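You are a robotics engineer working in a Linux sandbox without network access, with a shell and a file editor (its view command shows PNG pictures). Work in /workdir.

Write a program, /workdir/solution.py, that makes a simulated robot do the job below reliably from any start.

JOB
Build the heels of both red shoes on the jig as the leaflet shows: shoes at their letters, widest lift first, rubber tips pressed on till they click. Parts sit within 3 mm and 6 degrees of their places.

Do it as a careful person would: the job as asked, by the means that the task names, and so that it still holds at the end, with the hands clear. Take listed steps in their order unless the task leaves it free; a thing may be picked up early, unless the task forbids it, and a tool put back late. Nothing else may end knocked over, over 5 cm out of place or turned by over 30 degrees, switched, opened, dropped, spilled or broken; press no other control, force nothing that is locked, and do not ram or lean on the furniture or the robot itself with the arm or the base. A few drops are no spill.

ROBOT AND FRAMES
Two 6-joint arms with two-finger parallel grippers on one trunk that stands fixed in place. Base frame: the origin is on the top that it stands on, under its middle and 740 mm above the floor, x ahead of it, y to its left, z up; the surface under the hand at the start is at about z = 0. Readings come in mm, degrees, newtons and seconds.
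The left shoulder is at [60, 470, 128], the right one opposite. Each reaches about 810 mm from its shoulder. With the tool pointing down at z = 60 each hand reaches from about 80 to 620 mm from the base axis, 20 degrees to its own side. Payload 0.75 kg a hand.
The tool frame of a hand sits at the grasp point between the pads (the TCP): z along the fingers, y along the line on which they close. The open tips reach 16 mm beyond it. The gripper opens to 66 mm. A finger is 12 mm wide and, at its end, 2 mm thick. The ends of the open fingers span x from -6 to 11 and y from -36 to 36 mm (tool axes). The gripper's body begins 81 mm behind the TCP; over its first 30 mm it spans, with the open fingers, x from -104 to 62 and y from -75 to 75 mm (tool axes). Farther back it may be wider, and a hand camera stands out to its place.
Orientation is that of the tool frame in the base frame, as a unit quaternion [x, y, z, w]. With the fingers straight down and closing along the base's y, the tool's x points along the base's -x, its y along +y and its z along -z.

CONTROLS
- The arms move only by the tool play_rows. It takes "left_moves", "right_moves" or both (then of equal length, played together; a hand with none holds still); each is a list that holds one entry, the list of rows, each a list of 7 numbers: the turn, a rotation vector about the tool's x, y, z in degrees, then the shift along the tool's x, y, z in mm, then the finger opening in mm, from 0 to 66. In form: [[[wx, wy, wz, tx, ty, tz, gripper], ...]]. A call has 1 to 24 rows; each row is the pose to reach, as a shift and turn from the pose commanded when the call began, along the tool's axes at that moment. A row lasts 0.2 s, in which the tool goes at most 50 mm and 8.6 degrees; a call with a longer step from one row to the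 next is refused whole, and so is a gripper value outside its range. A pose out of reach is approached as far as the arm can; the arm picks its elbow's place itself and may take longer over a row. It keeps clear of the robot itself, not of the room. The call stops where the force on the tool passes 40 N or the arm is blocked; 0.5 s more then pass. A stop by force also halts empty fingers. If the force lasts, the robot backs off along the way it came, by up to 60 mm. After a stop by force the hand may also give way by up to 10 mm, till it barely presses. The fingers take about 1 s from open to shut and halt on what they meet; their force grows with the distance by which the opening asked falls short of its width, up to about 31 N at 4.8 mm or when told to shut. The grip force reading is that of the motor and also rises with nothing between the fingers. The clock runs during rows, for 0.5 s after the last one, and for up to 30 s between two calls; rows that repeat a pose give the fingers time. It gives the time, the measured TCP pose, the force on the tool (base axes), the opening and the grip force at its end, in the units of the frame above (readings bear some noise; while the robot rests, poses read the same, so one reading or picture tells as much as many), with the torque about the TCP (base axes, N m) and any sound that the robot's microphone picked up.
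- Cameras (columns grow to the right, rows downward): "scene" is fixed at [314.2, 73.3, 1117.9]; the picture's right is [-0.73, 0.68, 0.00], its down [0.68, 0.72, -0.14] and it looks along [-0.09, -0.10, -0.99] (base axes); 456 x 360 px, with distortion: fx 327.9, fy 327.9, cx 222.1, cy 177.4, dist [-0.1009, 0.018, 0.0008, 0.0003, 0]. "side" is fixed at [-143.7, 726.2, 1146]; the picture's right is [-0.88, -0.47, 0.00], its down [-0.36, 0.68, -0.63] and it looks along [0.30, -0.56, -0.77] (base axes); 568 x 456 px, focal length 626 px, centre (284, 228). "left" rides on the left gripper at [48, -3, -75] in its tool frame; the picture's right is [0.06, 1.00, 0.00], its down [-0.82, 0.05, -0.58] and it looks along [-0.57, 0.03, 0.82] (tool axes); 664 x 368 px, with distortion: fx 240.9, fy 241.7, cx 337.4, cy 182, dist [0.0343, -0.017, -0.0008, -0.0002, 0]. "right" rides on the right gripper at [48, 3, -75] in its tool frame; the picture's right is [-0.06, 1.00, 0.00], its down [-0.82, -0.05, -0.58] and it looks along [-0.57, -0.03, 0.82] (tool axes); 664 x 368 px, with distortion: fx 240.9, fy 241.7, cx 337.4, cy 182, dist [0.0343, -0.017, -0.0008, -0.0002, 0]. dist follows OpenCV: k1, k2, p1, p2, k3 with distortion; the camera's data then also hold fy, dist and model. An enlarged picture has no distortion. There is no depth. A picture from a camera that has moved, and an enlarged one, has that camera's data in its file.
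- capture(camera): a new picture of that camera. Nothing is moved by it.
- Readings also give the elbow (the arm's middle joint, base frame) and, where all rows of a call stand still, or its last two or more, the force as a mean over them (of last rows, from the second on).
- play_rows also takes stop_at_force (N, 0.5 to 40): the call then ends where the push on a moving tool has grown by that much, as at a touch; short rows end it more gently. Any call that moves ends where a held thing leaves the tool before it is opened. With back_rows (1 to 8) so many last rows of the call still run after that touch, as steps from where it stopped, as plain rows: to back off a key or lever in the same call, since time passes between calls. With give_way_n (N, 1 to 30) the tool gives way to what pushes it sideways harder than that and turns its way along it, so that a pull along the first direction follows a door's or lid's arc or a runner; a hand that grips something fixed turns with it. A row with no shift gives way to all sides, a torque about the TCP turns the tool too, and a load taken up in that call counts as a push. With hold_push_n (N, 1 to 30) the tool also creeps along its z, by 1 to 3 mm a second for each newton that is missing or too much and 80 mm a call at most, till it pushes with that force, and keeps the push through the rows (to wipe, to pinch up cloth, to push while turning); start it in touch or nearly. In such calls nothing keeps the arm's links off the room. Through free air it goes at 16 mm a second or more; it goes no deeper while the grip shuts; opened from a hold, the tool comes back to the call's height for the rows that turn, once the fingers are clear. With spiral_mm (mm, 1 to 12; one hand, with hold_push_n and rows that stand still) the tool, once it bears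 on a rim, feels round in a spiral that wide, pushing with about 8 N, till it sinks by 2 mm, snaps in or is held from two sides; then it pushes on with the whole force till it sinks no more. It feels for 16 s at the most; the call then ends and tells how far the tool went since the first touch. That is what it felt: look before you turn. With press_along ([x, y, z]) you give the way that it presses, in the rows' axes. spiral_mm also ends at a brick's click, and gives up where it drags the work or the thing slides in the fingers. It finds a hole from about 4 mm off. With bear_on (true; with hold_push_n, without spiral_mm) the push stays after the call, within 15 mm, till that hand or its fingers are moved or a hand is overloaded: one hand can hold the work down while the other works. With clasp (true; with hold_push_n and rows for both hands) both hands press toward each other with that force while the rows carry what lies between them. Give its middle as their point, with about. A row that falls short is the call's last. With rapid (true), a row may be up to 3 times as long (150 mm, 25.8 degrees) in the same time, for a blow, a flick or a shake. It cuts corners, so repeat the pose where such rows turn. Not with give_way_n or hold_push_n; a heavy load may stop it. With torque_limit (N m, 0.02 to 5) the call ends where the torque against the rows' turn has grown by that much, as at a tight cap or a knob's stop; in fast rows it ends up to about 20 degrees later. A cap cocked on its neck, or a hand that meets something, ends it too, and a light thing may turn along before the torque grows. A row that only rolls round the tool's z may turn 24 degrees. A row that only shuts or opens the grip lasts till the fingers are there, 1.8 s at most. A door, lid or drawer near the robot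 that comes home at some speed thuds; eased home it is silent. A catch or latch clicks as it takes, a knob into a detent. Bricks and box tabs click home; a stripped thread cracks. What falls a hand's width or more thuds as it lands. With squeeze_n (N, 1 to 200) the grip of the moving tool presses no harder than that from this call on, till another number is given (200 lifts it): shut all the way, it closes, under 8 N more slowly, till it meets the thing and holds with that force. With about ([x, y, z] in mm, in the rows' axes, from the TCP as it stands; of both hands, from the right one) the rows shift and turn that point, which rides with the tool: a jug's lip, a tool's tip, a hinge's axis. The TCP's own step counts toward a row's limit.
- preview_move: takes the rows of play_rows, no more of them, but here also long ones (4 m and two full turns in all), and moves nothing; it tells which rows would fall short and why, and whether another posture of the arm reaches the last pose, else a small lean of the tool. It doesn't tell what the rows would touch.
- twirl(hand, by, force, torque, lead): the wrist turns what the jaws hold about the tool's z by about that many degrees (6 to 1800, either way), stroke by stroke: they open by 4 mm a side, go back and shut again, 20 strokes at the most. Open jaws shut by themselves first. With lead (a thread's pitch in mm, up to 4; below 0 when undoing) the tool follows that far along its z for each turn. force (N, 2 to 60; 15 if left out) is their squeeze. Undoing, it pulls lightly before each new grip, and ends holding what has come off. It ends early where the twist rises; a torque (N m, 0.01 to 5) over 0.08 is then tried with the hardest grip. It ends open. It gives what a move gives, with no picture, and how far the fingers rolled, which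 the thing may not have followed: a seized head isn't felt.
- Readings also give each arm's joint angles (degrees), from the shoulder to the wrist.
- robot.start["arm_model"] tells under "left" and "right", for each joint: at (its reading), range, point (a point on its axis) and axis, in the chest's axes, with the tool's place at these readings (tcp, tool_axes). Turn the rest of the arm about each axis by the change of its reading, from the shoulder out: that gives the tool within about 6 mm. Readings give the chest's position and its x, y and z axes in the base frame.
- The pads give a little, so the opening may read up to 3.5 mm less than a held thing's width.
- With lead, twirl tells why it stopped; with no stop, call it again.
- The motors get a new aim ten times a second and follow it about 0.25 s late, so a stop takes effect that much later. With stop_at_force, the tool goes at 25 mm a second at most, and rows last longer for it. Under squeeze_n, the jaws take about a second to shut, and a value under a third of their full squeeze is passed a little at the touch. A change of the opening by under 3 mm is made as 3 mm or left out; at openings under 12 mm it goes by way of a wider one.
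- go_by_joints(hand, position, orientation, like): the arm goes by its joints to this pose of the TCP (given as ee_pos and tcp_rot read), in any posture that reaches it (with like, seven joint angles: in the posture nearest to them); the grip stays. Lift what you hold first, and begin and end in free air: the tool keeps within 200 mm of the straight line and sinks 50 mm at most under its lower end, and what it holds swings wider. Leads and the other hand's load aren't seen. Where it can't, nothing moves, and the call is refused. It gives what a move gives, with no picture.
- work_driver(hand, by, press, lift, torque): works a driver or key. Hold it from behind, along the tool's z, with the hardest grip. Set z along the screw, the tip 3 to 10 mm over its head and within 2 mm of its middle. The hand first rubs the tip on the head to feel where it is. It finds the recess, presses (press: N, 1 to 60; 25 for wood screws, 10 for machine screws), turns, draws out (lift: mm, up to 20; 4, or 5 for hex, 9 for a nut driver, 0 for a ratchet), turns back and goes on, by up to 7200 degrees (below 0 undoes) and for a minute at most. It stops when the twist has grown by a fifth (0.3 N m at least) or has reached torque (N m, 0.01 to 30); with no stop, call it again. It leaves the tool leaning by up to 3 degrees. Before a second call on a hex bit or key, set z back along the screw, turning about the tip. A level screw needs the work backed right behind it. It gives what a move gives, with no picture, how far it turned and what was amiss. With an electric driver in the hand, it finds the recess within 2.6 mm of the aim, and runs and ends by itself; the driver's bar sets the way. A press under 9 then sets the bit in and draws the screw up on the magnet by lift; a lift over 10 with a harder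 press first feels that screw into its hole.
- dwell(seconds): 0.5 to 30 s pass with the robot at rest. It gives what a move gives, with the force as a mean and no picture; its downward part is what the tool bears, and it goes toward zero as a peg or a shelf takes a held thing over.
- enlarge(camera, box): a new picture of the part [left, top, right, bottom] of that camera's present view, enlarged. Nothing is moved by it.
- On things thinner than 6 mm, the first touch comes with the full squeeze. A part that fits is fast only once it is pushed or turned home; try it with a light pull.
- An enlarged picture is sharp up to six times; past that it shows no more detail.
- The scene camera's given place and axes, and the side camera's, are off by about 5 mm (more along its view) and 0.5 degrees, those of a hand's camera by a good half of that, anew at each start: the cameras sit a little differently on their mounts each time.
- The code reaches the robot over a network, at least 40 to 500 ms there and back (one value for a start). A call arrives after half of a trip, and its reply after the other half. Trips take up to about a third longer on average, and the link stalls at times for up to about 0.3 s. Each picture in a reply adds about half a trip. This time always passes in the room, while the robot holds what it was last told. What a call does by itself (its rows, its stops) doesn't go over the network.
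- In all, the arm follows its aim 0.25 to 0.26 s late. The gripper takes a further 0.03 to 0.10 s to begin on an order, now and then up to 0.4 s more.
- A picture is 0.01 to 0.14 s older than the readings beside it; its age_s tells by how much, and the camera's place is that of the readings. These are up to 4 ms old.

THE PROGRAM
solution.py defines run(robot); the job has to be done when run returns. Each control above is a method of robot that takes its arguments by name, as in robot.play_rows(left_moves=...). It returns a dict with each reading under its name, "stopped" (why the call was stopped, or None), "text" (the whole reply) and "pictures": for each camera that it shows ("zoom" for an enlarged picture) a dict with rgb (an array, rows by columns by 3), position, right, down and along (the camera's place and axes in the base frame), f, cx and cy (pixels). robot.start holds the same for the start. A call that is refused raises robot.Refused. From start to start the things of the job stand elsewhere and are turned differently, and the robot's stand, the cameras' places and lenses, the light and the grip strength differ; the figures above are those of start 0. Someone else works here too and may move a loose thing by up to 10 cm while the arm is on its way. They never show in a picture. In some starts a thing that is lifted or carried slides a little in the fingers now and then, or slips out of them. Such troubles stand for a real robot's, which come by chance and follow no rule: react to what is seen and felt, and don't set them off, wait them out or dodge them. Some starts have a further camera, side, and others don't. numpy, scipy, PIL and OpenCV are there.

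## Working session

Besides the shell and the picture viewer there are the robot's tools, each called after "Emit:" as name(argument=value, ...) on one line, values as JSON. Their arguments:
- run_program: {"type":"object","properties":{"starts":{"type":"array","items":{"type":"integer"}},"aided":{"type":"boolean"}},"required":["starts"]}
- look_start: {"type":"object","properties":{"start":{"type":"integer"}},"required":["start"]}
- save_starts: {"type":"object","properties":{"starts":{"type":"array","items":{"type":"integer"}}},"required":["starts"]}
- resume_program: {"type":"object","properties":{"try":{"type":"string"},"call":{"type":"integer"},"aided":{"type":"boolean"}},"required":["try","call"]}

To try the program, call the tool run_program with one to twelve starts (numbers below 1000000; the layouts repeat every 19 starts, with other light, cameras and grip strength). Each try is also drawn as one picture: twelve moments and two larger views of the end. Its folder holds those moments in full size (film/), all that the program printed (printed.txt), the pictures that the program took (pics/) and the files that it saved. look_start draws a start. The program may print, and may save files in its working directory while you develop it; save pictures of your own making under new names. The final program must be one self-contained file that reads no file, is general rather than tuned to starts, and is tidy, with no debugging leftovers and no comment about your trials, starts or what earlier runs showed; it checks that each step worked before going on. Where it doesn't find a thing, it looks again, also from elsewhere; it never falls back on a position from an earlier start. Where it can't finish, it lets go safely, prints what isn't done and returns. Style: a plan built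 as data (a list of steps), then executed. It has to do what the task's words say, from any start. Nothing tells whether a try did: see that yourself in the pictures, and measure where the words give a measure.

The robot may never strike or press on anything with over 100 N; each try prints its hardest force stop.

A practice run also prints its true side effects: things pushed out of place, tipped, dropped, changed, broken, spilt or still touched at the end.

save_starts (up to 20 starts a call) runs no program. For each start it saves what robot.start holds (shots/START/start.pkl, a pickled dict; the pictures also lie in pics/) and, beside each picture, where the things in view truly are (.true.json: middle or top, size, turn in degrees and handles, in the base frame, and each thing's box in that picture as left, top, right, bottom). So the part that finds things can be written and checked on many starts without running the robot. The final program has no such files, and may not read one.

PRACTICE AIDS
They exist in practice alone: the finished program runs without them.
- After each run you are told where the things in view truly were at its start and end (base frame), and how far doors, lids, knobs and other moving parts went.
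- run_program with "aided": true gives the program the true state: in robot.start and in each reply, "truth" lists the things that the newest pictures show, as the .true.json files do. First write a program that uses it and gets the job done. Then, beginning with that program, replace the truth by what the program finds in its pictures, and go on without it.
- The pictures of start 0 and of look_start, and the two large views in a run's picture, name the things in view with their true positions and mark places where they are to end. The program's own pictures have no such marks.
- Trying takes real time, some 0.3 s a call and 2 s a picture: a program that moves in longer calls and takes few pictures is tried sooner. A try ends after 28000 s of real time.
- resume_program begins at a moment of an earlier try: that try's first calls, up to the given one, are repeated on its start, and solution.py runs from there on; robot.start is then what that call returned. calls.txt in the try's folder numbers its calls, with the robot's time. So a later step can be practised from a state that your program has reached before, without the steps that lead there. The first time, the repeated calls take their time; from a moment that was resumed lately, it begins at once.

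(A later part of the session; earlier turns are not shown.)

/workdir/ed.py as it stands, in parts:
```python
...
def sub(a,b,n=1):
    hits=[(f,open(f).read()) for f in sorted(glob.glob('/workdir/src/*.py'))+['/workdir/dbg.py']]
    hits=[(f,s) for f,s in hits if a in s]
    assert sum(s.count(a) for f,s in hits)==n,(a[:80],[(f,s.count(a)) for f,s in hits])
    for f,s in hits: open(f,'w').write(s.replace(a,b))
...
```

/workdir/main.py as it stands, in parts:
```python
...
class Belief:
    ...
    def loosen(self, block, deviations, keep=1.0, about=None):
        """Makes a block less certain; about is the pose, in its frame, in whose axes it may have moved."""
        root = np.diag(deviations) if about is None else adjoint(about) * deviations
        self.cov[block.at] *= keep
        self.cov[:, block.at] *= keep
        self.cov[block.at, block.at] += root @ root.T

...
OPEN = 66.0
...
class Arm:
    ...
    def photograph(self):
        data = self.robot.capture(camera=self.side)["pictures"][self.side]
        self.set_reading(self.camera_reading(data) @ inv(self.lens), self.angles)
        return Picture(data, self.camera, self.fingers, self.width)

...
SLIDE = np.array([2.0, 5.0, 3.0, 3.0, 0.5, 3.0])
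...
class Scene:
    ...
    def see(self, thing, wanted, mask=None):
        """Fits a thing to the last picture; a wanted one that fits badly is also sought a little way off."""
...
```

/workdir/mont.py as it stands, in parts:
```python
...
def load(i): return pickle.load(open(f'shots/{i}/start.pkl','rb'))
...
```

```bash
cd /workdir && cat src/f_job.py
```

```text
# ---------------------------------------------------------------- keeping track of the things

TRAVEL_HEIGHT = 200.0
# How far a held thing may slide between two pictures, in the tool's axes.
SLIDE = np.array([2.0, 5.0, 3.0, 3.0, 0.5, 3.0])
# Roll, pitch and height of the middle with which a shoe may stand, lean or lie.
SHOE_ATTITUDES = [(0, 0, 90), (0, 0, 70), (0, 25, 50), (25, 25, 45), (-25, 25, 45), (30, 0, 60), (-30, 0, 60),
                  (68, 4, 36), (-68, 4, 36), (180, 0, 50)]


class Scene:
    """The things of the job, and the ways in which the arms look for them."""

    def __init__(self, robot):
        self.belief, self.random = Belief(), np.random.default_rng(1)
        self.arms = {side: Arm(robot, side, self.belief) for side in SIDES}
        self.things, self.hand, self.picture = [], hand_points(), None
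        self.jig = self.new_thing("jig", jig_shape())
        self.boards = {side: self.new_thing(f"{side} board", board_shape(side)) for side in SIDES}
        self.shoes, self.parts = {}, {}
        for side, sign in SIDES.items():
            shoe = self.shoes[side] = self.new_thing(f"{side} shoe", shoe_shape(side))
            shoe.middle, shoe.place = SHOE_MIDDLE, (self.jig, pose(*np.multiply(SEAT_ON_JIG, [1, sign, 1])))
            for layer, name in enumerate(PARTS):
                part = self.parts[side, name] = self.new_thing(f"{side} {name}", part_shape(name), False)
                part.place = shoe, pose(z=layer * LAYER)

    def new_thing(self, name, shape, landmark=True):
        self.things.append(self.belief.add(Thing(name, shape, landmark=landmark), np.ones(6)))
        return self.things[-1]

    def stand_of(self, side):
        return self.boards[side], pose(*np.multiply(SEAT_ON_BOARD, [1, SIDES[side], 1]))

    # ------------------------------------------------------------ getting about

    def clearance(self, tool, held=None):
        """How much room the open gripper has to spare at this pose; held is the thing that it grips."""
        points = placed(tool, self.hand)
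        table, leaflet, trunk = points[:, 2], 0.9 * (490 - points[:, 0]) + 0.45 * points[:, 2], norm(points[:, :2], axis=1)
        room = np.min([table, leaflet, trunk - 65], axis=0)
        for thing in self.things:
            if thing.found and not isinstance(thing.parent, Arm):
                own = placed(inv(thing.pose), points)
                gap = np.min([(own @ planes[:, :3].T + planes[:, 3]).max(axis=1) for planes in thing.shape.solids], 0)
                room = np.minimum(room, gap + 99 * (thing is held) * (self.hand[:, 2] > -45))
        return (room - np.minimum(0.12 * (FINGER_REACH - self.hand[:, 2]), 8)).min()

    def travel(self, arm, goal, away=None, pace=36.0):
        """Goes to the goal, by way of the travel height if it is not close by; precisely if away is given."""
        here, via = arm.pose, []
        across, _, turn = offset(here, goal)
        if across > 45 or turn > 25:
            height = TRAVEL_HEIGHT + 60 * (turn > 25 and arm.load in self.shoes.values())
            via = [raised(end, height - end[2, 3]) for end in (here, goal) if end[2, 3] < height - 40]
        if away is None:
            arm.move(*via, goal, pace=pace)
        else:
            arm.approach(goal, away, via, pace)

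    def park(self, side):
        self.travel(self.arms[side], hand_pose(290, 330 * SIDES[side], 240))

    # ------------------------------------------------------------ looking

    def look(self, arm, *wanted):
        """Takes a picture and updates the held thing, the landmarks and the wanted things; gives those seen."""
        self.picture, seen = arm.photograph(), []
        if arm.load:
            self.belief.loosen(arm.load, SLIDE, about=inv(arm.load.value))
            seen += [arm.load] * self.see(arm.load, True)
        elif arm.width > OPEN - 1:
            self.see(arm.fingers, False, self.picture.whole)
        return seen + [thing for thing in self.things if thing is not arm.load
                       and (thing in wanted or thing.found and thing.landmark) and self.see(thing, thing in wanted)]

    def see(self, thing, wanted, mask=None):
        """Fits a thing to the last picture; a wanted one that fits badly is also sought a little way off."""
        sighting = Sighting(self.picture, thing, self.things, mask)
        fit = sighting.attempt(self.random, wanted)
        good = credible(fit) and (fit.colour > 0 if wanted else fit.support > 0.6 + 3 / fit.count)
        if wanted and thing is not self.jig and not (good and fit.support > 0.8):
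            cov = self.belief.cov.copy()
            self.belief.loosen(thing, spread(5, 7, 6, 6), about=thing.middle)
            wider = Sighting(self.picture, thing, self.things)
            other = wider.attempt(self.random, True)
            if credible(other) and other.colour > 0 and other.support > (fit.support + 0.1 if good else 0.65):
                sighting, fit, good = wider, other, True
            else:
                self.belief.cov = cov
        if good:
            sighting.accept(fit)
        return good

    def require(self, arm, *wanted):
        seen = self.look(arm, *wanted)
        for thing in wanted:
            if thing not in seen:
                thing.found = thing is arm.load or thing is self.jig
                raise Setback(f"the {thing.name} is not where it was")

    def spots(self, side, pitch, height, rivals, distance):
        """Poses on a grid over this side of the table, in view and away from the rivals that were found."""
        spots = np.mgrid[40:560:pitch, -100:560:pitch, height:height + 1].reshape(3, -1).T * [1, SIDES[side], 1]
        spots = spots + self.jig.pose[:3, 3] * [0, 1, 0]
        for rival in rivals:
            if rival.found:
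                spots = spots[norm(spots - (rival.pose @ rival.middle)[:3, 3], axis=1) > distance]
        frames = np.tile(np.eye(4), (len(spots), 1, 1))
        frames[:, :3, 3] = spots
        return frames

    def best_coloured(self, thing, frames, count):
        seen = inv(self.picture.camera.pose) @ frames
        scores = np.concatenate([self.picture.colour_score(thing.shape, some)
                                 for some in np.array_split(seen, 1 + len(seen) // 3000)])
        return frames[np.argsort(-scores)[:min(count, np.count_nonzero(scores > 0.03))]]

    def hunt_part(self, side, part):
        """Searches the last picture for a part on the table, the board, the jig or a sole."""
        frames = list(self.spots(side, 6, 12, self.parts.values(), 25))
        for shoe in self.shoes.values():
            if shoe.found:
                slope = np.gradient(SOLE[:, 3], SOLE[:, 0])
                frames += [shoe.pose @ pose(x, y, np.interp(x, SOLE[:, 0], SOLE[:, 3]),
                                            pitch=-np.interp(x, SOLE[:, 0], slope) / DEG)
                           for x in range(30, 200, 6) for y in range(-30, 31, 6)]
                frames += [shoe.pose @ pose(x, y, z) for x in range(-24, 25, 6) for y in range(-18, 19, 6)
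                           for z in (part.place[1][2, 3], PIN_HEIGHT)]
        frames = self.best_coloured(part, np.array(frames), 900)
        frames = np.concatenate([frames @ pose(yaw=yaw) for yaw in range(0, 360, 24)])
        return self.hunt(part, frames, 3.5, spread(1.5, 10, 4, 6), 30)

    def hunt_shoe(self, side, shoe):
        """Searches the last picture for a shoe that may stand, lean or lie anywhere on this side."""
        picture, frames = self.picture, []
        leather = cv2.blur(np.maximum(picture.colour("red"), 0.6 * picture.colour("tan")) * picture.free, (15, 15))
        for roll, pitch, height in SHOE_ATTITUDES:
            spots = self.spots(side, 12, height, self.shoes.values(), 40)
            likely = leather[picture.cells(picture.project((inv(picture.camera.pose) @ spots)[:, :3, 3]))]
            spots = spots[np.argsort(-likely)[:min(300, np.count_nonzero(likely > 0.15))]]
            frames += [spots @ pose(0, 0, 0, yaw, pitch, roll) @ inv(SHOE_MIDDLE) for yaw in range(0, 360, 15)]
        return self.hunt(shoe, self.best_coloured(shoe, np.concatenate(frames), 3000), 6, spread(9, 7, 7, 10), 70)

    def hunt(self, thing, frames, slack, deviations, least_edges):
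        """Tries the most promising of these poses in the last picture, and takes the best fit."""
        if not len(frames):
            return False
        picture, trials = self.picture, []
        scores = picture.score(thing.shape, inv(picture.camera.pose) @ frames, slack, picture.free)
        frames = frames[np.argsort(-scores)]
        while len(frames) and len(trials) < 6:
            seed = frames[0]
            frames = frames[(norm(((frames - seed) @ thing.middle)[:, :3, 3], axis=1) > 4 * slack)
                            | ((frames[:, :3, :3] * seed[:3, :3]).sum(axis=(1, 2)) < 2.3)]
            thing.suppose(seed, deviations)
            trials.append((Sighting(picture, thing, self.things).attempt(self.random, True), seed))
        trials = [(fit, seed) for fit, seed in trials
                  if credible(fit) and fit.count > least_edges and fit.support > 0.62 and fit.colour > 0.05]
        if trials:
            fit, seed = max(trials, key=lambda trial: merit(trial[0]))
            thing.suppose(seed, deviations)
            Sighting(picture, thing, self.things).accept(fit)
        return thing.found

    def locate(self, side, thing):
        """Looks for a thing whose place is not known: first where it was last, then from other places."""
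        arm, sign = self.arms[side], SIDES[side]
        x, y, _ = (thing.pose @ thing.middle)[:3, 3]
        views = [(x - 50, y, 0), (x - 30, y - 70 * sign, 0), (x - 30, y + 70 * sign, 0)] * bool(x or y)
        views += [(x, sign * y, lean) for x, lean in ((200, 0), (330, 0), (330, -25)) for y in (60, 200, 350)]
        for x, y, lean in views:
            if thing.found:
                return
            self.travel(arm, hand_pose(np.clip(x, 110, 380), sign * np.clip(sign * y, 0, 450), 230, lean))
            self.look(arm)
            (self.hunt_shoe if thing.landmark else self.hunt_part)(side, thing)
        if not thing.found:
            raise Setback(f"the {thing.name} was not found")

    def survey(self, side):
        arm, sign, board, shoe = self.arms[side], SIDES[side], self.boards[side], self.shoes[side]
        for x, y in ((235, 50), (260, 110), (220, 0), (280, 70)):
            self.travel(arm, hand_pose(x, sign * y, 225, lean=5))
            if not self.jig.found:
                self.jig.suppose(pose(330, 20), np.array([0.1, 0.1, 4, 25, 55, 0.5]))
            if self.jig in self.look(arm, self.jig):
                break
        else:
            raise Setback("the jig was not found")
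        for x, y in ((245, 280), (280, 340), (300, 230), (220, 220)):
            self.travel(arm, hand_pose(x, sign * y, 235))
            if not board.found:
                board.suppose(self.jig.pose @ pose(20, sign * 290), np.array([0.1, 0.1, 7, 25, 45, 0.5]))
            if board in self.look(arm, board):
                break
        else:
            raise Setback(f"the {side} board was not found")
        stand = board.pose @ self.stand_of(side)[1]
        self.travel(arm, levelled(stand) @ hand_pose(5, sign * 25, 130))
        shoe.suppose(stand, spread(3, 5, 12, 4))
        self.look(arm, shoe)
        self.travel(arm, levelled(board.pose) @ hand_pose(-75, sign * 55, 190))
        self.look(arm, board)
        for name in PARTS:
            if not self.parts[side, name].found:
                self.hunt_part(side, self.parts[side, name])
        arm.gauge_friction()


# ---------------------------------------------------------------- the job

SHOE_WEIGHT = 3.3
SPINDLE_DEPTH = 24.0
PRESS_POINT = hand_pose(4.0, 0, LAYER + FINGER_REACH)
# The least clearance accepted; it is counted beyond a margin of up to 8 mm.
TIGHTEST = -6.0
# The middle of a shoe that lies on the free table behind the left board.
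LANDING = (100.0, 215.0, 28.0)


def waist_grasps(side):
    """Tool poses that take a shoe by its waist from the side of the sole, each with its awkwardness."""
    return [(abs(roll) / 8 + abs(lean - 12) / 12 + about / 60,
             pose(58, -3.6 * SIDES[side], 2 + 0.35 * abs(roll), roll=roll) @ hand_pose(0, 0, 0, lean) @ pose(yaw=about))
            for roll in range(-24, 25, 6) for lean in range(-36, 49, 12) for about in (0, 180)]


def instep_grasps(side, up):
    """Tool poses that take a shoe by sole and instep; up is the sign of its y axis that points upward."""
    instep = pose(85.5, -3.0 * SIDES[side], -6, pitch=-31)
    return [(roll / 12 + abs(lean) / 12 + about / 180,
             instep @ pose(z=0.2 * roll, roll=up * (roll - 90)) @ hand_pose(0, 0, 6, lean) @ pose(yaw=about))
            for roll in (0, 6, 12, 18) for lean in range(-24, 25, 12) for about in (0, 180)]


def misfit(thing, place=None):
    """How far a thing is from its place: across, in height, and in degrees."""
    base, own = place or thing.place
    return offset(thing.pose, base.pose @ own)


class Job(Scene):
    """The handling of shoes and parts."""

    def line_up(self, arm, goal, wanted, away=UP, across=0.9, turn=1.5, pace=36.0):
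        """Brings the tool to goal(), looking and correcting till it is there."""
        for attempt in range(6):
            self.travel(arm, goal(), away, pace)
            self.require(arm, *wanted)
            miss = offset(arm.pose, goal(), away)
            if miss[0] < across + 0.2 * attempt and abs(miss[1]) < 4 and miss[2] < turn + 0.3 * attempt:
                return
        raise Setback(f"the {arm.side} hand does not come to its place")

    def pick(self, arm, thing, grasp, standoff):
        """Takes a thing at the tool pose grasp(), coming along the fingers."""
        def goal(distance):
            return backed(grasp(), distance) @ inv(arm.fingers.value)

        away = -grasp()[:3, 2]
        arm.grip = OPEN
        self.travel(arm, goal(standoff + 35), away)
        self.belief.loosen(thing, spread(1, 2, 3, 3), about=thing.middle)
        self.require(arm, thing)
        self.line_up(arm, lambda: goal(standoff), [thing], away, across=1.5, turn=2.5)
        arm.advance(goal(0), away, extra=4)
        self.look(arm, thing)
        thing.hand_to(arm)
        arm.load = thing
        arm.set_grip(0)
        self.belief.loosen(self.boards[arm.side], spread(0, 0.5, 1.5, 0))

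    def set_down(self, arm, place, hover, rest, pace):
        """Threads the held thing on from hover above its place, and lets it go at rest() above it."""
        thing, (base, own) = arm.load, place

        def goal(height):
            return raised(base.pose @ own, height) @ inv(thing.value)

        self.travel(arm, goal(hover + 15), UP, pace)
        self.require(arm, thing, *[base] * (base is not self.jig))
        self.line_up(arm, lambda: goal(hover), [thing], pace=pace)
        height = max(hover - 15, rest())
        arm.advance(goal(height), extra=2)
        self.require(arm, thing)
        across, above, _ = misfit(thing, place)
        if across > 3.5 or above > height + 5:
            arm.rise(20)
            raise Setback(f"the {thing.name} did not go on")
        if height > rest() + 1:
            arm.advance(goal(rest()), extra=6)
        arm.let_go(base)
        arm.set_grip(OPEN)
        arm.rise(hover + 30 - max(rest(), 0))
        thing.suppose(own, spread(2, 2, 1.5, 2.5), base)

    # ------------------------------------------------------------ the shoes

    def room_for(self, arm, tool, away, held):
        """The least clearance on the way in to this tool pose from the side away; none if out of reach."""
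        poses = [pose(*distance * away) @ tool for distance in (0, 25, 55)]
        room = min(self.clearance(each, held) for each in poses)
        return room if room > TIGHTEST and all(arm.posture(each)[1] < 1 for each in poses[::2]) else -np.inf

    def shoe_place(self, side, grasp):
        """Where a shoe held this way can go: the jig, or else its stand to be taken anew."""
        for base, own in (self.shoes[side].place, self.stand_of(side)):
            if self.room_for(self.arms[side], base.pose @ own @ grasp, UP, self.shoes[side]) > -2:
                return base, own
        return None

    def choose_grasp(self, side, grasps, leads_on):
        """The least awkward of these grasps of the shoe, given the room around it."""
        arm, shoe = self.arms[side], self.shoes[side]
        least, best = np.inf, None
        for awkward, grasp in sorted(grasps, key=lambda choice: choice[0]):
            if awkward < least:
                tool = shoe.pose @ grasp
                awkward += 0.6 * max(0, 2 - self.room_for(arm, tool, -tool[:3, 2], shoe))
                if awkward < least and leads_on(grasp):
                    least, best = awkward, grasp
        if best is None:
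            raise Setback(f"the {shoe.name} lies where the hand cannot take it")
        return best

    def lay_out(self, side):
        """Takes a shoe that lies on its side by sole and instep, and lays it where its waist can be reached."""
        arm, shoe, sign = self.arms[side], self.shoes[side], SIDES[side]
        facing = shoe.pose[:3, 2]
        spun = pose(yaw=-30 * sign - np.arctan2(facing[1], facing[0]) / DEG) @ compose(shoe.pose[:3, :3], 0)
        landing = pose(*np.multiply(LANDING, [1, sign, 1])) @ spun @ inv(SHOE_MIDDLE)
        grasp = self.choose_grasp(side, instep_grasps(side, np.sign(shoe.pose[2, 1])),
                                  lambda choice: self.room_for(arm, landing @ choice, UP, shoe) > TIGHTEST)
        self.pick(arm, shoe, lambda: shoe.pose @ grasp, 50)
        arm.rise(70, SHOE_WEIGHT)
        self.travel(arm, raised(landing @ grasp, 35), UP, 20)
        arm.advance(landing @ grasp, extra=3)
        arm.let_go()
        arm.set_grip(OPEN)
        arm.move(backed(arm.pose, 70))
        shoe.found = False

    def mount_shoe(self, side):
        arm, shoe = self.arms[side], self.shoes[side]
        if not arm.load:
            self.locate(side, shoe)
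            off_landing = norm((shoe.pose @ SHOE_MIDDLE)[:3, 3] * [1, SIDES[side], 1] - LANDING) > 70
            if tilt(shoe.pose) > 48 and off_landing:
                self.lay_out(side)
                self.locate(side, shoe)
            grasp = self.choose_grasp(side, waist_grasps(side), lambda choice: self.shoe_place(side, choice))
            self.pick(arm, shoe, lambda: shoe.pose @ grasp, 32)
            arm.rise(70, SHOE_WEIGHT)
            self.belief.loosen(self.boards[side], spread(0, 1.5, 4, 0))
            self.belief.loosen(arm.flex, FLEX)
        self.require(arm, shoe)
        place = self.shoe_place(side, inv(shoe.value)) or shoe.place
        self.set_down(arm, place, SPINDLE_DEPTH + 7, lambda: -1, 20)

    def check_shoe(self, side):
        arm, shoe = self.arms[side], self.shoes[side]
        self.travel(arm, levelled(shoe.pose) @ hand_pose(-5, 20 * SIDES[side], 85))
        self.require(arm, shoe)
        across, above, turn = misfit(shoe)
        if across > 3.5 or abs(above) > 3.5 or turn > 3.5:
            raise Setback(f"the {shoe.name} does not sit on the jig")

    # ------------------------------------------------------------ the lifts and tips

    def add_part(self, side, name):
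        arm, part = self.arms[side], self.parts[side, name]
        seat = part.place[1][2, 3]
        if not arm.load:
            self.locate(side, part)
            grasp = hand_pose(10, 0, FINGER_REACH - (0 if name == TIP else 2.5))
            self.pick(arm, part, lambda: (levelled(part.pose) if tilt(part.pose) < 8 else part.pose) @ grasp, 17)
            arm.rise(35)
        self.require(arm, part)

        def rest():
            """The height at which the fingertips still clear the layer below."""
            tips = placed(inv(part.value), np.array([(x, 0, FINGER_REACH) for x in (-2, 8)]))
            return max(0, -tips[:, 2].min()) + 0.5

        self.set_down(arm, part.place, PIN_HEIGHT + 5 - seat, rest, 36)

    def check_part(self, side, name):
        arm, part = self.arms[side], self.parts[side, name]
        self.require(arm, self.shoes[side], part)
        across, above, turn = misfit(part)
        if across > 2.5 or not -2.5 < above < (7 if name == TIP else 2.5) or turn > 6:
            raise Setback(f"the {part.name} does not sit on the pins")

    def press_tip(self, side):
        arm, shoe, tip = self.arms[side], self.shoes[side], self.parts[side, TIP]

        def goal(height):
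            return shoe.pose @ pose(z=tip.value[2, 3] + height) @ PRESS_POINT @ inv(arm.fingers.value)

        arm.set_grip(0)
        self.line_up(arm, lambda: goal(8), [])
        arm.advance(goal(-3), extra=3)
        arm.play([arm.aim] * 20, hold_push_n=28)
        arm.move(goal(35))
        arm.set_grip(OPEN)
        self.belief.loosen(tip, spread(1.5, 1.5, 1, 3))

    def check_tip(self, side):
        self.require(self.arms[side], self.shoes[side], self.parts[side, TIP])

    # ------------------------------------------------------------ after a setback

    def back_off(self, side):
        """Frees the hand, and trusts the arm's calibration a little less."""
        arm = self.arms[side]
        self.belief.loosen(arm.flex, FLEX)
        if not arm.load:
            arm.set_grip(OPEN)
            if arm.pose[2, 3] < TRAVEL_HEIGHT - 40:
                arm.move(backed(arm.pose, 35))


Step = namedtuple("Step", "text action check subject")

PLAN = ([Step(f"clear the {side} hand", Job.park, None, (side,)) for side in SIDES]
        + [Step(f"find the things on the {side}", Job.survey, None, (side,)) for side in reversed(SIDES)]
        + [Step(f"set the {side} shoe on the jig", Job.mount_shoe, Job.check_shoe, (side,)) for side in SIDES]
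        + [Step(f"put the {name} on the {side} shoe", Job.add_part, Job.check_part, (side, name))
           for name in PARTS for side in SIDES]
        + [Step(f"press the {side} tip home", Job.press_tip, Job.check_tip, (side,)) for side in SIDES]
        + [Step(f"clear the {side} hand", Job.park, None, (side,)) for side in SIDES])
ATTEMPTS = 6


def carry_out(job, step):
    """Works at a step till its check passes; gives None, or what kept it from being done."""
    side, trouble = step.subject[0], None
    for _ in range(ATTEMPTS):
        try:
            if trouble:
                job.back_off(side)
            for other, arm in job.arms.items():
                if other != side and abs(arm.pose[1, 3]) < 250:
                    job.park(other)
            step.action(job, *step.subject)
            if step.check:
                step.check(job, *step.subject)
            return None
        except Setback as setback:
            trouble = setback
    return trouble


def run(robot):
    job = Job(robot)
    for step in PLAN:
        trouble = carry_out(job, step)
        if trouble:
            print("not done:", step.text, "-", trouble)
            return
```

```bash
cd /workdir && cat dbg.py mk.py off.py st.sh tr.sh ed.py
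```

```text
# ================= development appendix
import pickle as _pk, time as _time, traceback as _tb
np.set_printoptions(precision=1, suppress=True, linewidth=200)
_D = dict(log=[], n=-1, img=None, job=None, out=None, t0=_time.process_time(), draw=True, stop=None, dir='.')
def _say(*a):
    print(*a, file=_D['out'], flush=True)
def _p(T):
    return '%s ypr%s' % (T[:3, 3], Rotation.from_matrix(T[:3, :3]).as_euler('ZYX', degrees=True))
class _Rec:
    def __init__(s, r):
        s._r = r; s.start = r.start; s.Refused = r.Refused
    def __getattr__(s, k):
        def f(**kw):
            r = getattr(s._r, k)(**kw); _D['log'].append((k, kw, r)); return r
        return f
def _flush():
    if _D['img'] is not None and _D['draw']: cv2.imwrite(_D['dir'] + '/v%03d.jpg' % _D['n'], _D['img'][:, :, ::-1], [1, 88])
    _D['img'] = None
def _wrap(cls, name):
    def deco(g):
        f = getattr(cls, name); setattr(cls, name, lambda *a, **k: g(f, *a, **k))
    return deco
@_wrap(Arm, 'photograph')
def _(f, s):
    _flush(); p = f(s); _D['n'] += 1; p.n = _D['n']
    raw = _D['log'][-1][2]['pictures'][s.side]['rgb']
    im = cv2.resize(raw, None, fx=2, fy=2, interpolation=cv2.INTER_CUBIC)
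    for c in cv2.findContours(cv2.resize(p.free, None, fx=2, fy=2), cv2.RETR_LIST, cv2.CHAIN_APPROX_SIMPLE)[0]: cv2.polylines(im, [c], True, (90, 90, 255), 1)
    _D['img'] = im; _say('PIC', _D['n'], s.side, 'call', len(_D['log']), 'tool', _p(s.pose @ pose(pitch=180)), 'cpu %.0f' % (_time.process_time() - _D['t0'])); return p
def _draw(s, fit, ok):
    shown = s.visible(fit.pose)
    if not len(shown): return
    pts, px, nn, _ = s.picture.edges(s.shape, fit.pose, shown); off, con = s.picture.nearest_edges(px, nn, s.shape.painted[shown], 1.5)
    good = (abs(off) < .7 + .25 * 241 / pts[:, 2]) & (con > s.picture.faint)
    if ok: _D.setdefault('res', []).append((s.thing.name, s.picture.n, fit.pose, shown, off, con))
    for u, g in zip(px, good): cv2.circle(_D['img'], tuple(np.int32((u * 2 + .5) * 16)), 18, ((0, 255, 255) if g else (255, 0, 255)) if ok else (255, 255, 0), -1, cv2.LINE_AA, 4)
@_wrap(Sighting, 'attempt')
def _(f, s, rnd, wanted):
    fit = f(s, rnd, wanted); s.wanted = wanted
    if fit is None:
        if wanted: _say('   ', s.thing.name, 'no fit')
    elif not credible(fit):
        _say('    -', s.thing.name, 'n%d sup%.2f sur%.0f col%.2f' % (fit.count, fit.support, fit.surprise, fit.colour))
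        if s.thing.found or s.thing.name[-4:] in ('shoe', 'oard', 'jig'): _draw(s, fit, False)
    return fit
@_wrap(Sighting, 'accept')
def _(f, s, fit):
    old = s.thing.value; f(s, fit); _draw(s, fit, True); t = s.thing
    if getattr(s, 'wanted', True) and 'fingers' not in t.name or fit.surprise > 15 or fit.support < .7:
        v = t.value if not isinstance(t.parent, Arm) else pose(pitch=180) @ t.value
        _say('    +', t.name, 'n%d sup%.2f sur%.0f col%.2f' % (fit.count, fit.support, fit.surprise, fit.colour), 'in', getattr(t.parent, 'name', 'hand' if t.parent else 'room'), _p(v), 'sd', np.sqrt(np.diag(t.belief.cov)[t.at]))
@_wrap(Arm, 'play')
def _(f, s, aims, **o):
  try: return f(s, aims, **o)
  finally:
    y = s.reply
    _say('  play', s.side, len(aims), o or '', 't%.0f' % y['clock'], _p(s.pose @ pose(pitch=180)), 'trail', s.reading[:3, 3] - s.aim[:3, 3], 'F', s.force, 'w', s.width, y['stopped'] or '', *[f'{k}={v}' for k, v in y.items() if 'sound' in k or 'hear' in k])
def _tell(name):
    @_wrap(Job, name)
    def _(f, s, *a, **k):
        r = f(s, *a, **k); _say(' ==', name, r); return r
_tell('hunt')
@_wrap(Setback, '__init__')
def _(f, s, t):
    f(s, t); _say('SETBACK', t, 'call', len(_D['log'])); _D.setdefault('sb', []).append(t[:70])
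@_wrap(Job, 'choose_grasp')
def _(f, s, *a):
    r = f(s, *a); _say(' == grasp', _p(r @ pose(pitch=180))); return r
@_wrap(Arm, 'advance')
def _(f, s, goal, *a, **k):
    r = f(s, goal, *a, **k); _say(' == advance %.1f' % r, 'miss', (s.pose - goal)[:3, 3]); return r
def _named(j):
    N = {t.name: t for t in j.things}
    for d, a in j.arms.items(): N.update({d + ' ' + k: getattr(a, k) for k in ('stand', 'bias', 'flex', 'camera', 'fingers')}); N[d] = a
    return N
def _snap(j):
    I = {id(v): k for k, v in _named(j).items()}; ix = lambda o: None if o is None else I[id(o)]; B = j.belief.blocks
    return dict(cov=j.belief.cov.astype(np.float32), names=[ix(b) for b in B], blocks=[(b.value.copy(), ix(getattr(b, 'parent', None)), getattr(b, 'found', None)) for b in B],
                arms={d: (a.angles.copy(), a.reading.copy(), a.remainder.copy(), a.width, ix(a.load)) for d, a in j.arms.items()})
def _restore(j, S):
    N = _named(j); N[None] = None; names = S.get('names')
    if not names:
        LR = ('left', 'right'); names = [d + ' ' + k for d in LR for k in ('stand', 'bias', 'flex', 'camera', 'fingers')] + ['jig'] + [d + ' ' + k for k in ('board', 'shoe') for d in LR] + [d + ' ' + k for d in LR for k in PARTS]
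        N.update({i: N[k] for i, k in enumerate(names + list(LR))}); S = dict(S, arms=dict(zip(LR, S['arms'])))
    at = np.concatenate([np.arange(N[k].at.start, N[k].at.stop) for k in names]); j.belief.cov = np.eye(len(j.belief.cov)); j.belief.cov[np.ix_(at, at)] = S['cov']
    for k, (v, p, f) in zip(names, S['blocks']):
        b = N[k]; b.value = v.copy()
        if isinstance(b, Frame): b.parent = N[p]
        if f is not None: b.found = f
    for d, (q, r, m, w, l) in S['arms'].items(): a = N[d]; a.angles, a.reading, a.remainder, a.width, a.load = q, r, m, w, N[l]
@_wrap(Job, 'look')
def _(f, s, arm, *w, **k):
    a = _snap(s); n = _D['n'] + 1
    try: return f(s, arm, *w, **k)
    finally: _D.setdefault('snaps', {})[n] = (arm.side, [t.name for t in w], a, _snap(s))
@_wrap(Job, '__init__')
def _(f, s, r):
    f(s, r); _D['job'] = s
def _step(st):
    def g(*a):
        if _D['stop'] and _D['stop'] in st.text: raise KeyboardInterrupt
        _say('STEP', st.text, 'call', len(_D['log'])); return st.action(*a)
    return st._replace(action=g)
PLAN = [_step(s) for s in PLAN]
_run = run
def run(robot):
    _D['out'] = open(_D['dir'] + '/trace.txt', 'w')
    try: _run(_Rec(robot))
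    except KeyboardInterrupt: pass
    except Exception: _say(_tb.format_exc()); print(_tb.format_exc()[-600:])
    _flush()
    for a in _D['job'].arms.values(): _say(a.side, 'bias', a.bias.value, 'mount', log(inv(a.lens) @ a.camera.value), 'fingers', log(a.fingers.value), 'stand', log(a.stand.value), 'lag', a.lag, 'slack', a.slack)
    if _D['dir'] == '.': _pk.dump(dict(start=robot.start, log=_D['log'], res=_D.get('res'), snaps=_D.get('snaps')), open('rec.pkl', 'wb'))
import glob,sys
s=''.join(open(f).read() for f in sorted(glob.glob('/workdir/src/*.py'))).rstrip('\n')+'\n'
open('/workdir/main.py','w').write(s)
if len(sys.argv)>1 and sys.argv[1]=='final': open('/workdir/solution.py','w').write(s)
elif len(sys.argv)>1: open('/workdir/solution.py','w').write(s+'\n\n'+open('/workdir/dbg.py').read()+'\n'+' '.join(sys.argv[2:])+'\n')
"offline access to recorded looks:  O=Off('012'); j=O.at(n) (before look n) / O.at(n,True) (after); O.picture(n)"
import glob,pickle,sys,os,io,types,numpy as np,cv2
src=''.join(open(f).read() for f in sorted(glob.glob('/workdir/src/*.py')))+'\n\n'+open('/workdir/dbg.py').read()
M=types.ModuleType('prog'); sys.modules['prog']=M; exec(compile(src,'/workdir/tmp/prog.py','exec'),M.__dict__); open('/workdir/tmp/prog.py','w').write(src)
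M._D.update(out=sys.stdout,dir='/workdir/tmp/off'); os.makedirs('/workdir/tmp/off',exist_ok=True)
def quiet(on=True): M._D['out']=open(os.devnull,'w') if on else sys.stdout
class Off:
    Refused=RuntimeError
    def __init__(s,run):
        s.dir=glob.glob(f'/workdir/runs/{run}*')[0]; R=pickle.load(open(s.dir+'/rec.pkl','rb')); s.R=R; s.start=R['start']; s.snaps=R.get('snaps') or {}
        s.caps=[(k,kw,r) for k,kw,r in R['log'] if k=='capture']; s.job=M.Job(s)
    def capture(s,camera):
        M._D['log'].append(s.caps[s.n]); M._D['log'][:]=M._D['log'][-1:]; return s.caps[s.n][2]
    def at(s,n,after=False):
        M._flush(); s.n=n; M._D['n']=n-1; side,w,a,b=s.snaps[n]; M._restore(s.job,b if after else a); s.arm=s.job.arms[side]; s.T={t.name:t for t in s.job.things}; s.wanted=[s.T[x] for x in w]; return s.job
    def picture(s,n):
        s.at(n,True); s.job.picture=M.Picture(s.caps[n][2]['pictures'][s.arm.side],s.arm.camera,s.arm.fingers,s.arm.width); s.job.picture.n=n
        M._D['img']=cv2.resize(s.rgb(n),None,fx=2,fy=2,interpolation=cv2.INTER_CUBIC); M._D['n']=n; return s.job.picture
    def rgb(s,n): k,kw,r=s.caps[n]; return r['pictures'][kw['camera']]['rgb']
    def truth(s,n): return s.caps[n][2].get('truth')
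#!/bin/bash
# st.sh RUN : steps and setbacks, compact
for f in /workdir/runs/$1*/trace.txt; do echo "## $f"; grep -E '^(STEP|SETBACK|Traceback|  File|[A-Za-z]*Error)' $f | sed 's/STEP //; s/ the / /g; s/ shoe on jig//; s/ on \(left\|right\) shoe/ \1/; s/ call /@/; s/SETBACK/!!/; s/put //' | cut -c1-110 | tr '\n' ';'; echo; done
#!/bin/bash
# tr.sh RUN from-pattern [nlines]
f=$(ls /workdir/runs/$1*/trace.txt); sed -n "/$2/,\$p" $f | head -${3:-80} | sed 's/  */ /g; s/\[ /[/g; s/ \]/]/g' | cut -c1-190
import glob
def sub(a,b,n=1):
    hits=[(f,open(f).read()) for f in sorted(glob.glob('/workdir/src/*.py'))+['/workdir/dbg.py']]
    hits=[(f,s) for f,s in hits if a in s]
    assert sum(s.count(a) for f,s in hits)==n,(a[:80],[(f,s.count(a)) for f,s in hits])
    for f,s in hits: open(f,'w').write(s.replace(a,b))
def swap(start,end,b):
    "replace from start marker up to (not including) end marker"
    hits=[(f,open(f).read()) for f in sorted(glob.glob('/workdir/src/*.py'))]
    hits=[(f,s) for f,s in hits if start in s]; assert len(hits)==1 and hits[0][1].count(start)==1,start
    f,s=hits[0]; i=s.index(start); j=s.index(end,i+len(start)) if end else len(s); open(f,'w').write(s[:i]+b+s[j:])
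```

```bash
cd /workdir && python - <<'E'
from ed import *
sub('''        self.picture, seen = arm.photograph(), []
        if arm.load:
            self.belief.loosen(arm.load, SLIDE, about=inv(arm.load.value))
            seen += [arm.load] * self.see(arm.load, True)
        elif arm.width > OPEN - 1:''','''        self.picture, seen = arm.photograph(), []
        if arm.load:
            self.belief.loosen(arm.load, SLIDE, about=inv(arm.load.value))
            if self.see(arm.load, True):
                seen.append(arm.load)
        elif arm.width > OPEN - 1:''')
E
python mk.py dev
```

```text
(no output)
```

Emit:
run_program(starts=[3,4], aided=true)

```text
start 3: the program ran to its end; ended at 700 s after 345 calls; force stops 0; side effects: none; picture: runs/016_start3/film.png
truly, at the start (base frame, mm): heeling jig middle [330.0, 25.0, 59.0], turned -90.0 degrees; left red shoe middle [339.0, 207.0, 73.0], turned 1.0 degrees; brown heel lift middle [336.0, 307.0, 20.0], turned 1.0 degrees; cream heel lift middle [251.0, 306.0, 20.0], turned 1.0 degrees; orange heel lift middle [421.0, 307.0, 20.0], turned 1.0 degrees; grey heel lift middle [335.0, 389.0, 20.0], turned 1.0 degrees; right red shoe middle [340.0, -158.0, 73.0], turned 0.0 degrees; brown heel lift middle [423.0, -339.0, 20.0], turned 0.0 degrees; cream heel lift middle [338.0, -339.0, 20.0], turned 0.0 degrees; orange heel lift middle [253.0, -257.0, 20.0], turned 0.0 degrees; grey heel lift middle [339.0, -257.0, 20.0], turned 0.0 degrees; rubber heel tip middle [421.0, 389.0, 20.0], turned 1.0 degrees; rubber heel tip middle [254.0, -339.0, 20.0], turned 0.0 degrees; right heel parts board middle [340.0, -245.0, 51.0], turned -90.0 degrees; left heel parts board middle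 [338.0, 295.0, 51.0], turned -89.0 degrees; leaflet middle [632.0, -7.0, 133.0], turned -90.0 degrees
truly, at the end (base frame, mm): heeling jig middle [330.0, 25.0, 59.0], turned -90.0 degrees; left red shoe middle [330.0, 79.0, 89.0], turned 2.0 degrees; brown heel lift middle [245.0, 76.0, 115.0], turned 1.0 degrees; cream heel lift middle [245.0, 75.0, 122.0], turned 1.0 degrees; orange heel lift middle [244.0, 75.0, 129.0], turned 1.0 degrees; grey heel lift middle [244.0, 75.0, 136.0], turned 0.0 degrees; right red shoe middle [330.0, -28.0, 89.0], turned 0.0 degrees; brown heel lift middle [245.0, -27.0, 115.0], turned 0.0 degrees; cream heel lift middle [245.0, -27.0, 122.0], turned 0.0 degrees; orange heel lift middle [245.0, -27.0, 129.0], turned 0.0 degrees; grey heel lift middle [245.0, -27.0, 136.0], turned 0.0 degrees; rubber heel tip middle [245.0, 75.0, 144.0], turned 0.0 degrees; rubber heel tip middle [201.0, -86.0, 10.0], turned -64.0 degrees; left heel parts board middle [338.0, 295.0, 51.0], turned -90.0 degrees; right heel parts board middle [340.0, -246.0, 51.0], turned -90.0 degrees; duster middle [264.0, 555.0, 19.0], its own corners [[333.0, 600.0, 1.0], [312.0, 526.0, 18.0], [174.0, 504.0, 1.0], [177.0, 586.0, 11.0]], 24% lying open

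start 4: the program ran to its end; ended at 894 s after 449 calls; force stops 0; side effects: none; picture: runs/016_start4/film.png
truly, at the start (base frame, mm): heeling jig middle [330.0, -25.0, 59.0], turned -90.0 degrees; left red shoe middle [336.0, 157.0, 73.0], turned -2.0 degrees; brown heel lift middle [337.0, 256.0, 20.0], turned -2.0 degrees; cream heel lift middle [252.0, 259.0, 20.0], turned -2.0 degrees; orange heel lift middle [422.0, 254.0, 20.0], turned -2.0 degrees; grey heel lift middle [340.0, 338.0, 20.0], turned -2.0 degrees; right red shoe middle [333.0, -214.0, 73.0], turned 1.0 degrees; brown heel lift middle [420.0, -394.0, 20.0], turned 1.0 degrees; cream heel lift middle [335.0, -396.0, 20.0], turned 1.0 degrees; orange heel lift middle [248.0, -315.0, 20.0], turned 1.0 degrees; grey heel lift middle [334.0, -314.0, 20.0], turned 1.0 degrees; rubber heel tip middle [425.0, 336.0, 20.0], turned -2.0 degrees; rubber heel tip middle [250.0, -397.0, 20.0], turned 1.0 degrees; right heel parts board middle [335.0, -302.0, 51.0], turned -89.0 degrees; left heel parts board middle [339.0, 244.0, 51.0], turned -92.0 degrees; leaflet middle [593.0, -130.0, 133.0], turned -93.0 degrees
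truly, at the end (base frame, mm): heeling jig middle [319.0, -8.0, 59.0], turned -97.0 degrees; left red shoe middle [324.0, 41.0, 90.0], turned -10.0 degrees; brown heel lift middle [239.0, 56.0, 115.0], turned -10.0 degrees; cream heel lift middle [240.0, 56.0, 122.0], turned -10.0 degrees; orange heel lift middle [240.0, 56.0, 129.0], turned -11.0 degrees; grey heel lift middle [240.0, 56.0, 136.0], turned -10.0 degrees; right red shoe middle [313.0, -61.0, 89.0], turned -7.0 degrees; brown heel lift middle [228.0, -49.0, 115.0], turned -7.0 degrees; cream heel lift middle [228.0, -50.0, 122.0], turned -7.0 degrees; orange heel lift middle [228.0, -50.0, 129.0], turned -7.0 degrees; grey heel lift middle [228.0, -50.0, 136.0], turned -7.0 degrees; rubber heel tip middle [185.0, 100.0, 4.0], turned -79.0 degrees; rubber heel tip middle [256.0, -53.0, 134.0], turned -7.0 degrees; right heel parts board middle [335.0, -302.0, 51.0], turned -89.0 degrees; left heel parts board middle [339.0, 244.0, 51.0], turned -92.0 degrees; duster middle [264.0, 505.0, 19.0], its own corners [[333.0, 550.0, 1.0], [312.0, 476.0, 18.0], [174.0, 454.0, 1.0], [177.0, 536.0, 11.0]], 24% lying open
```

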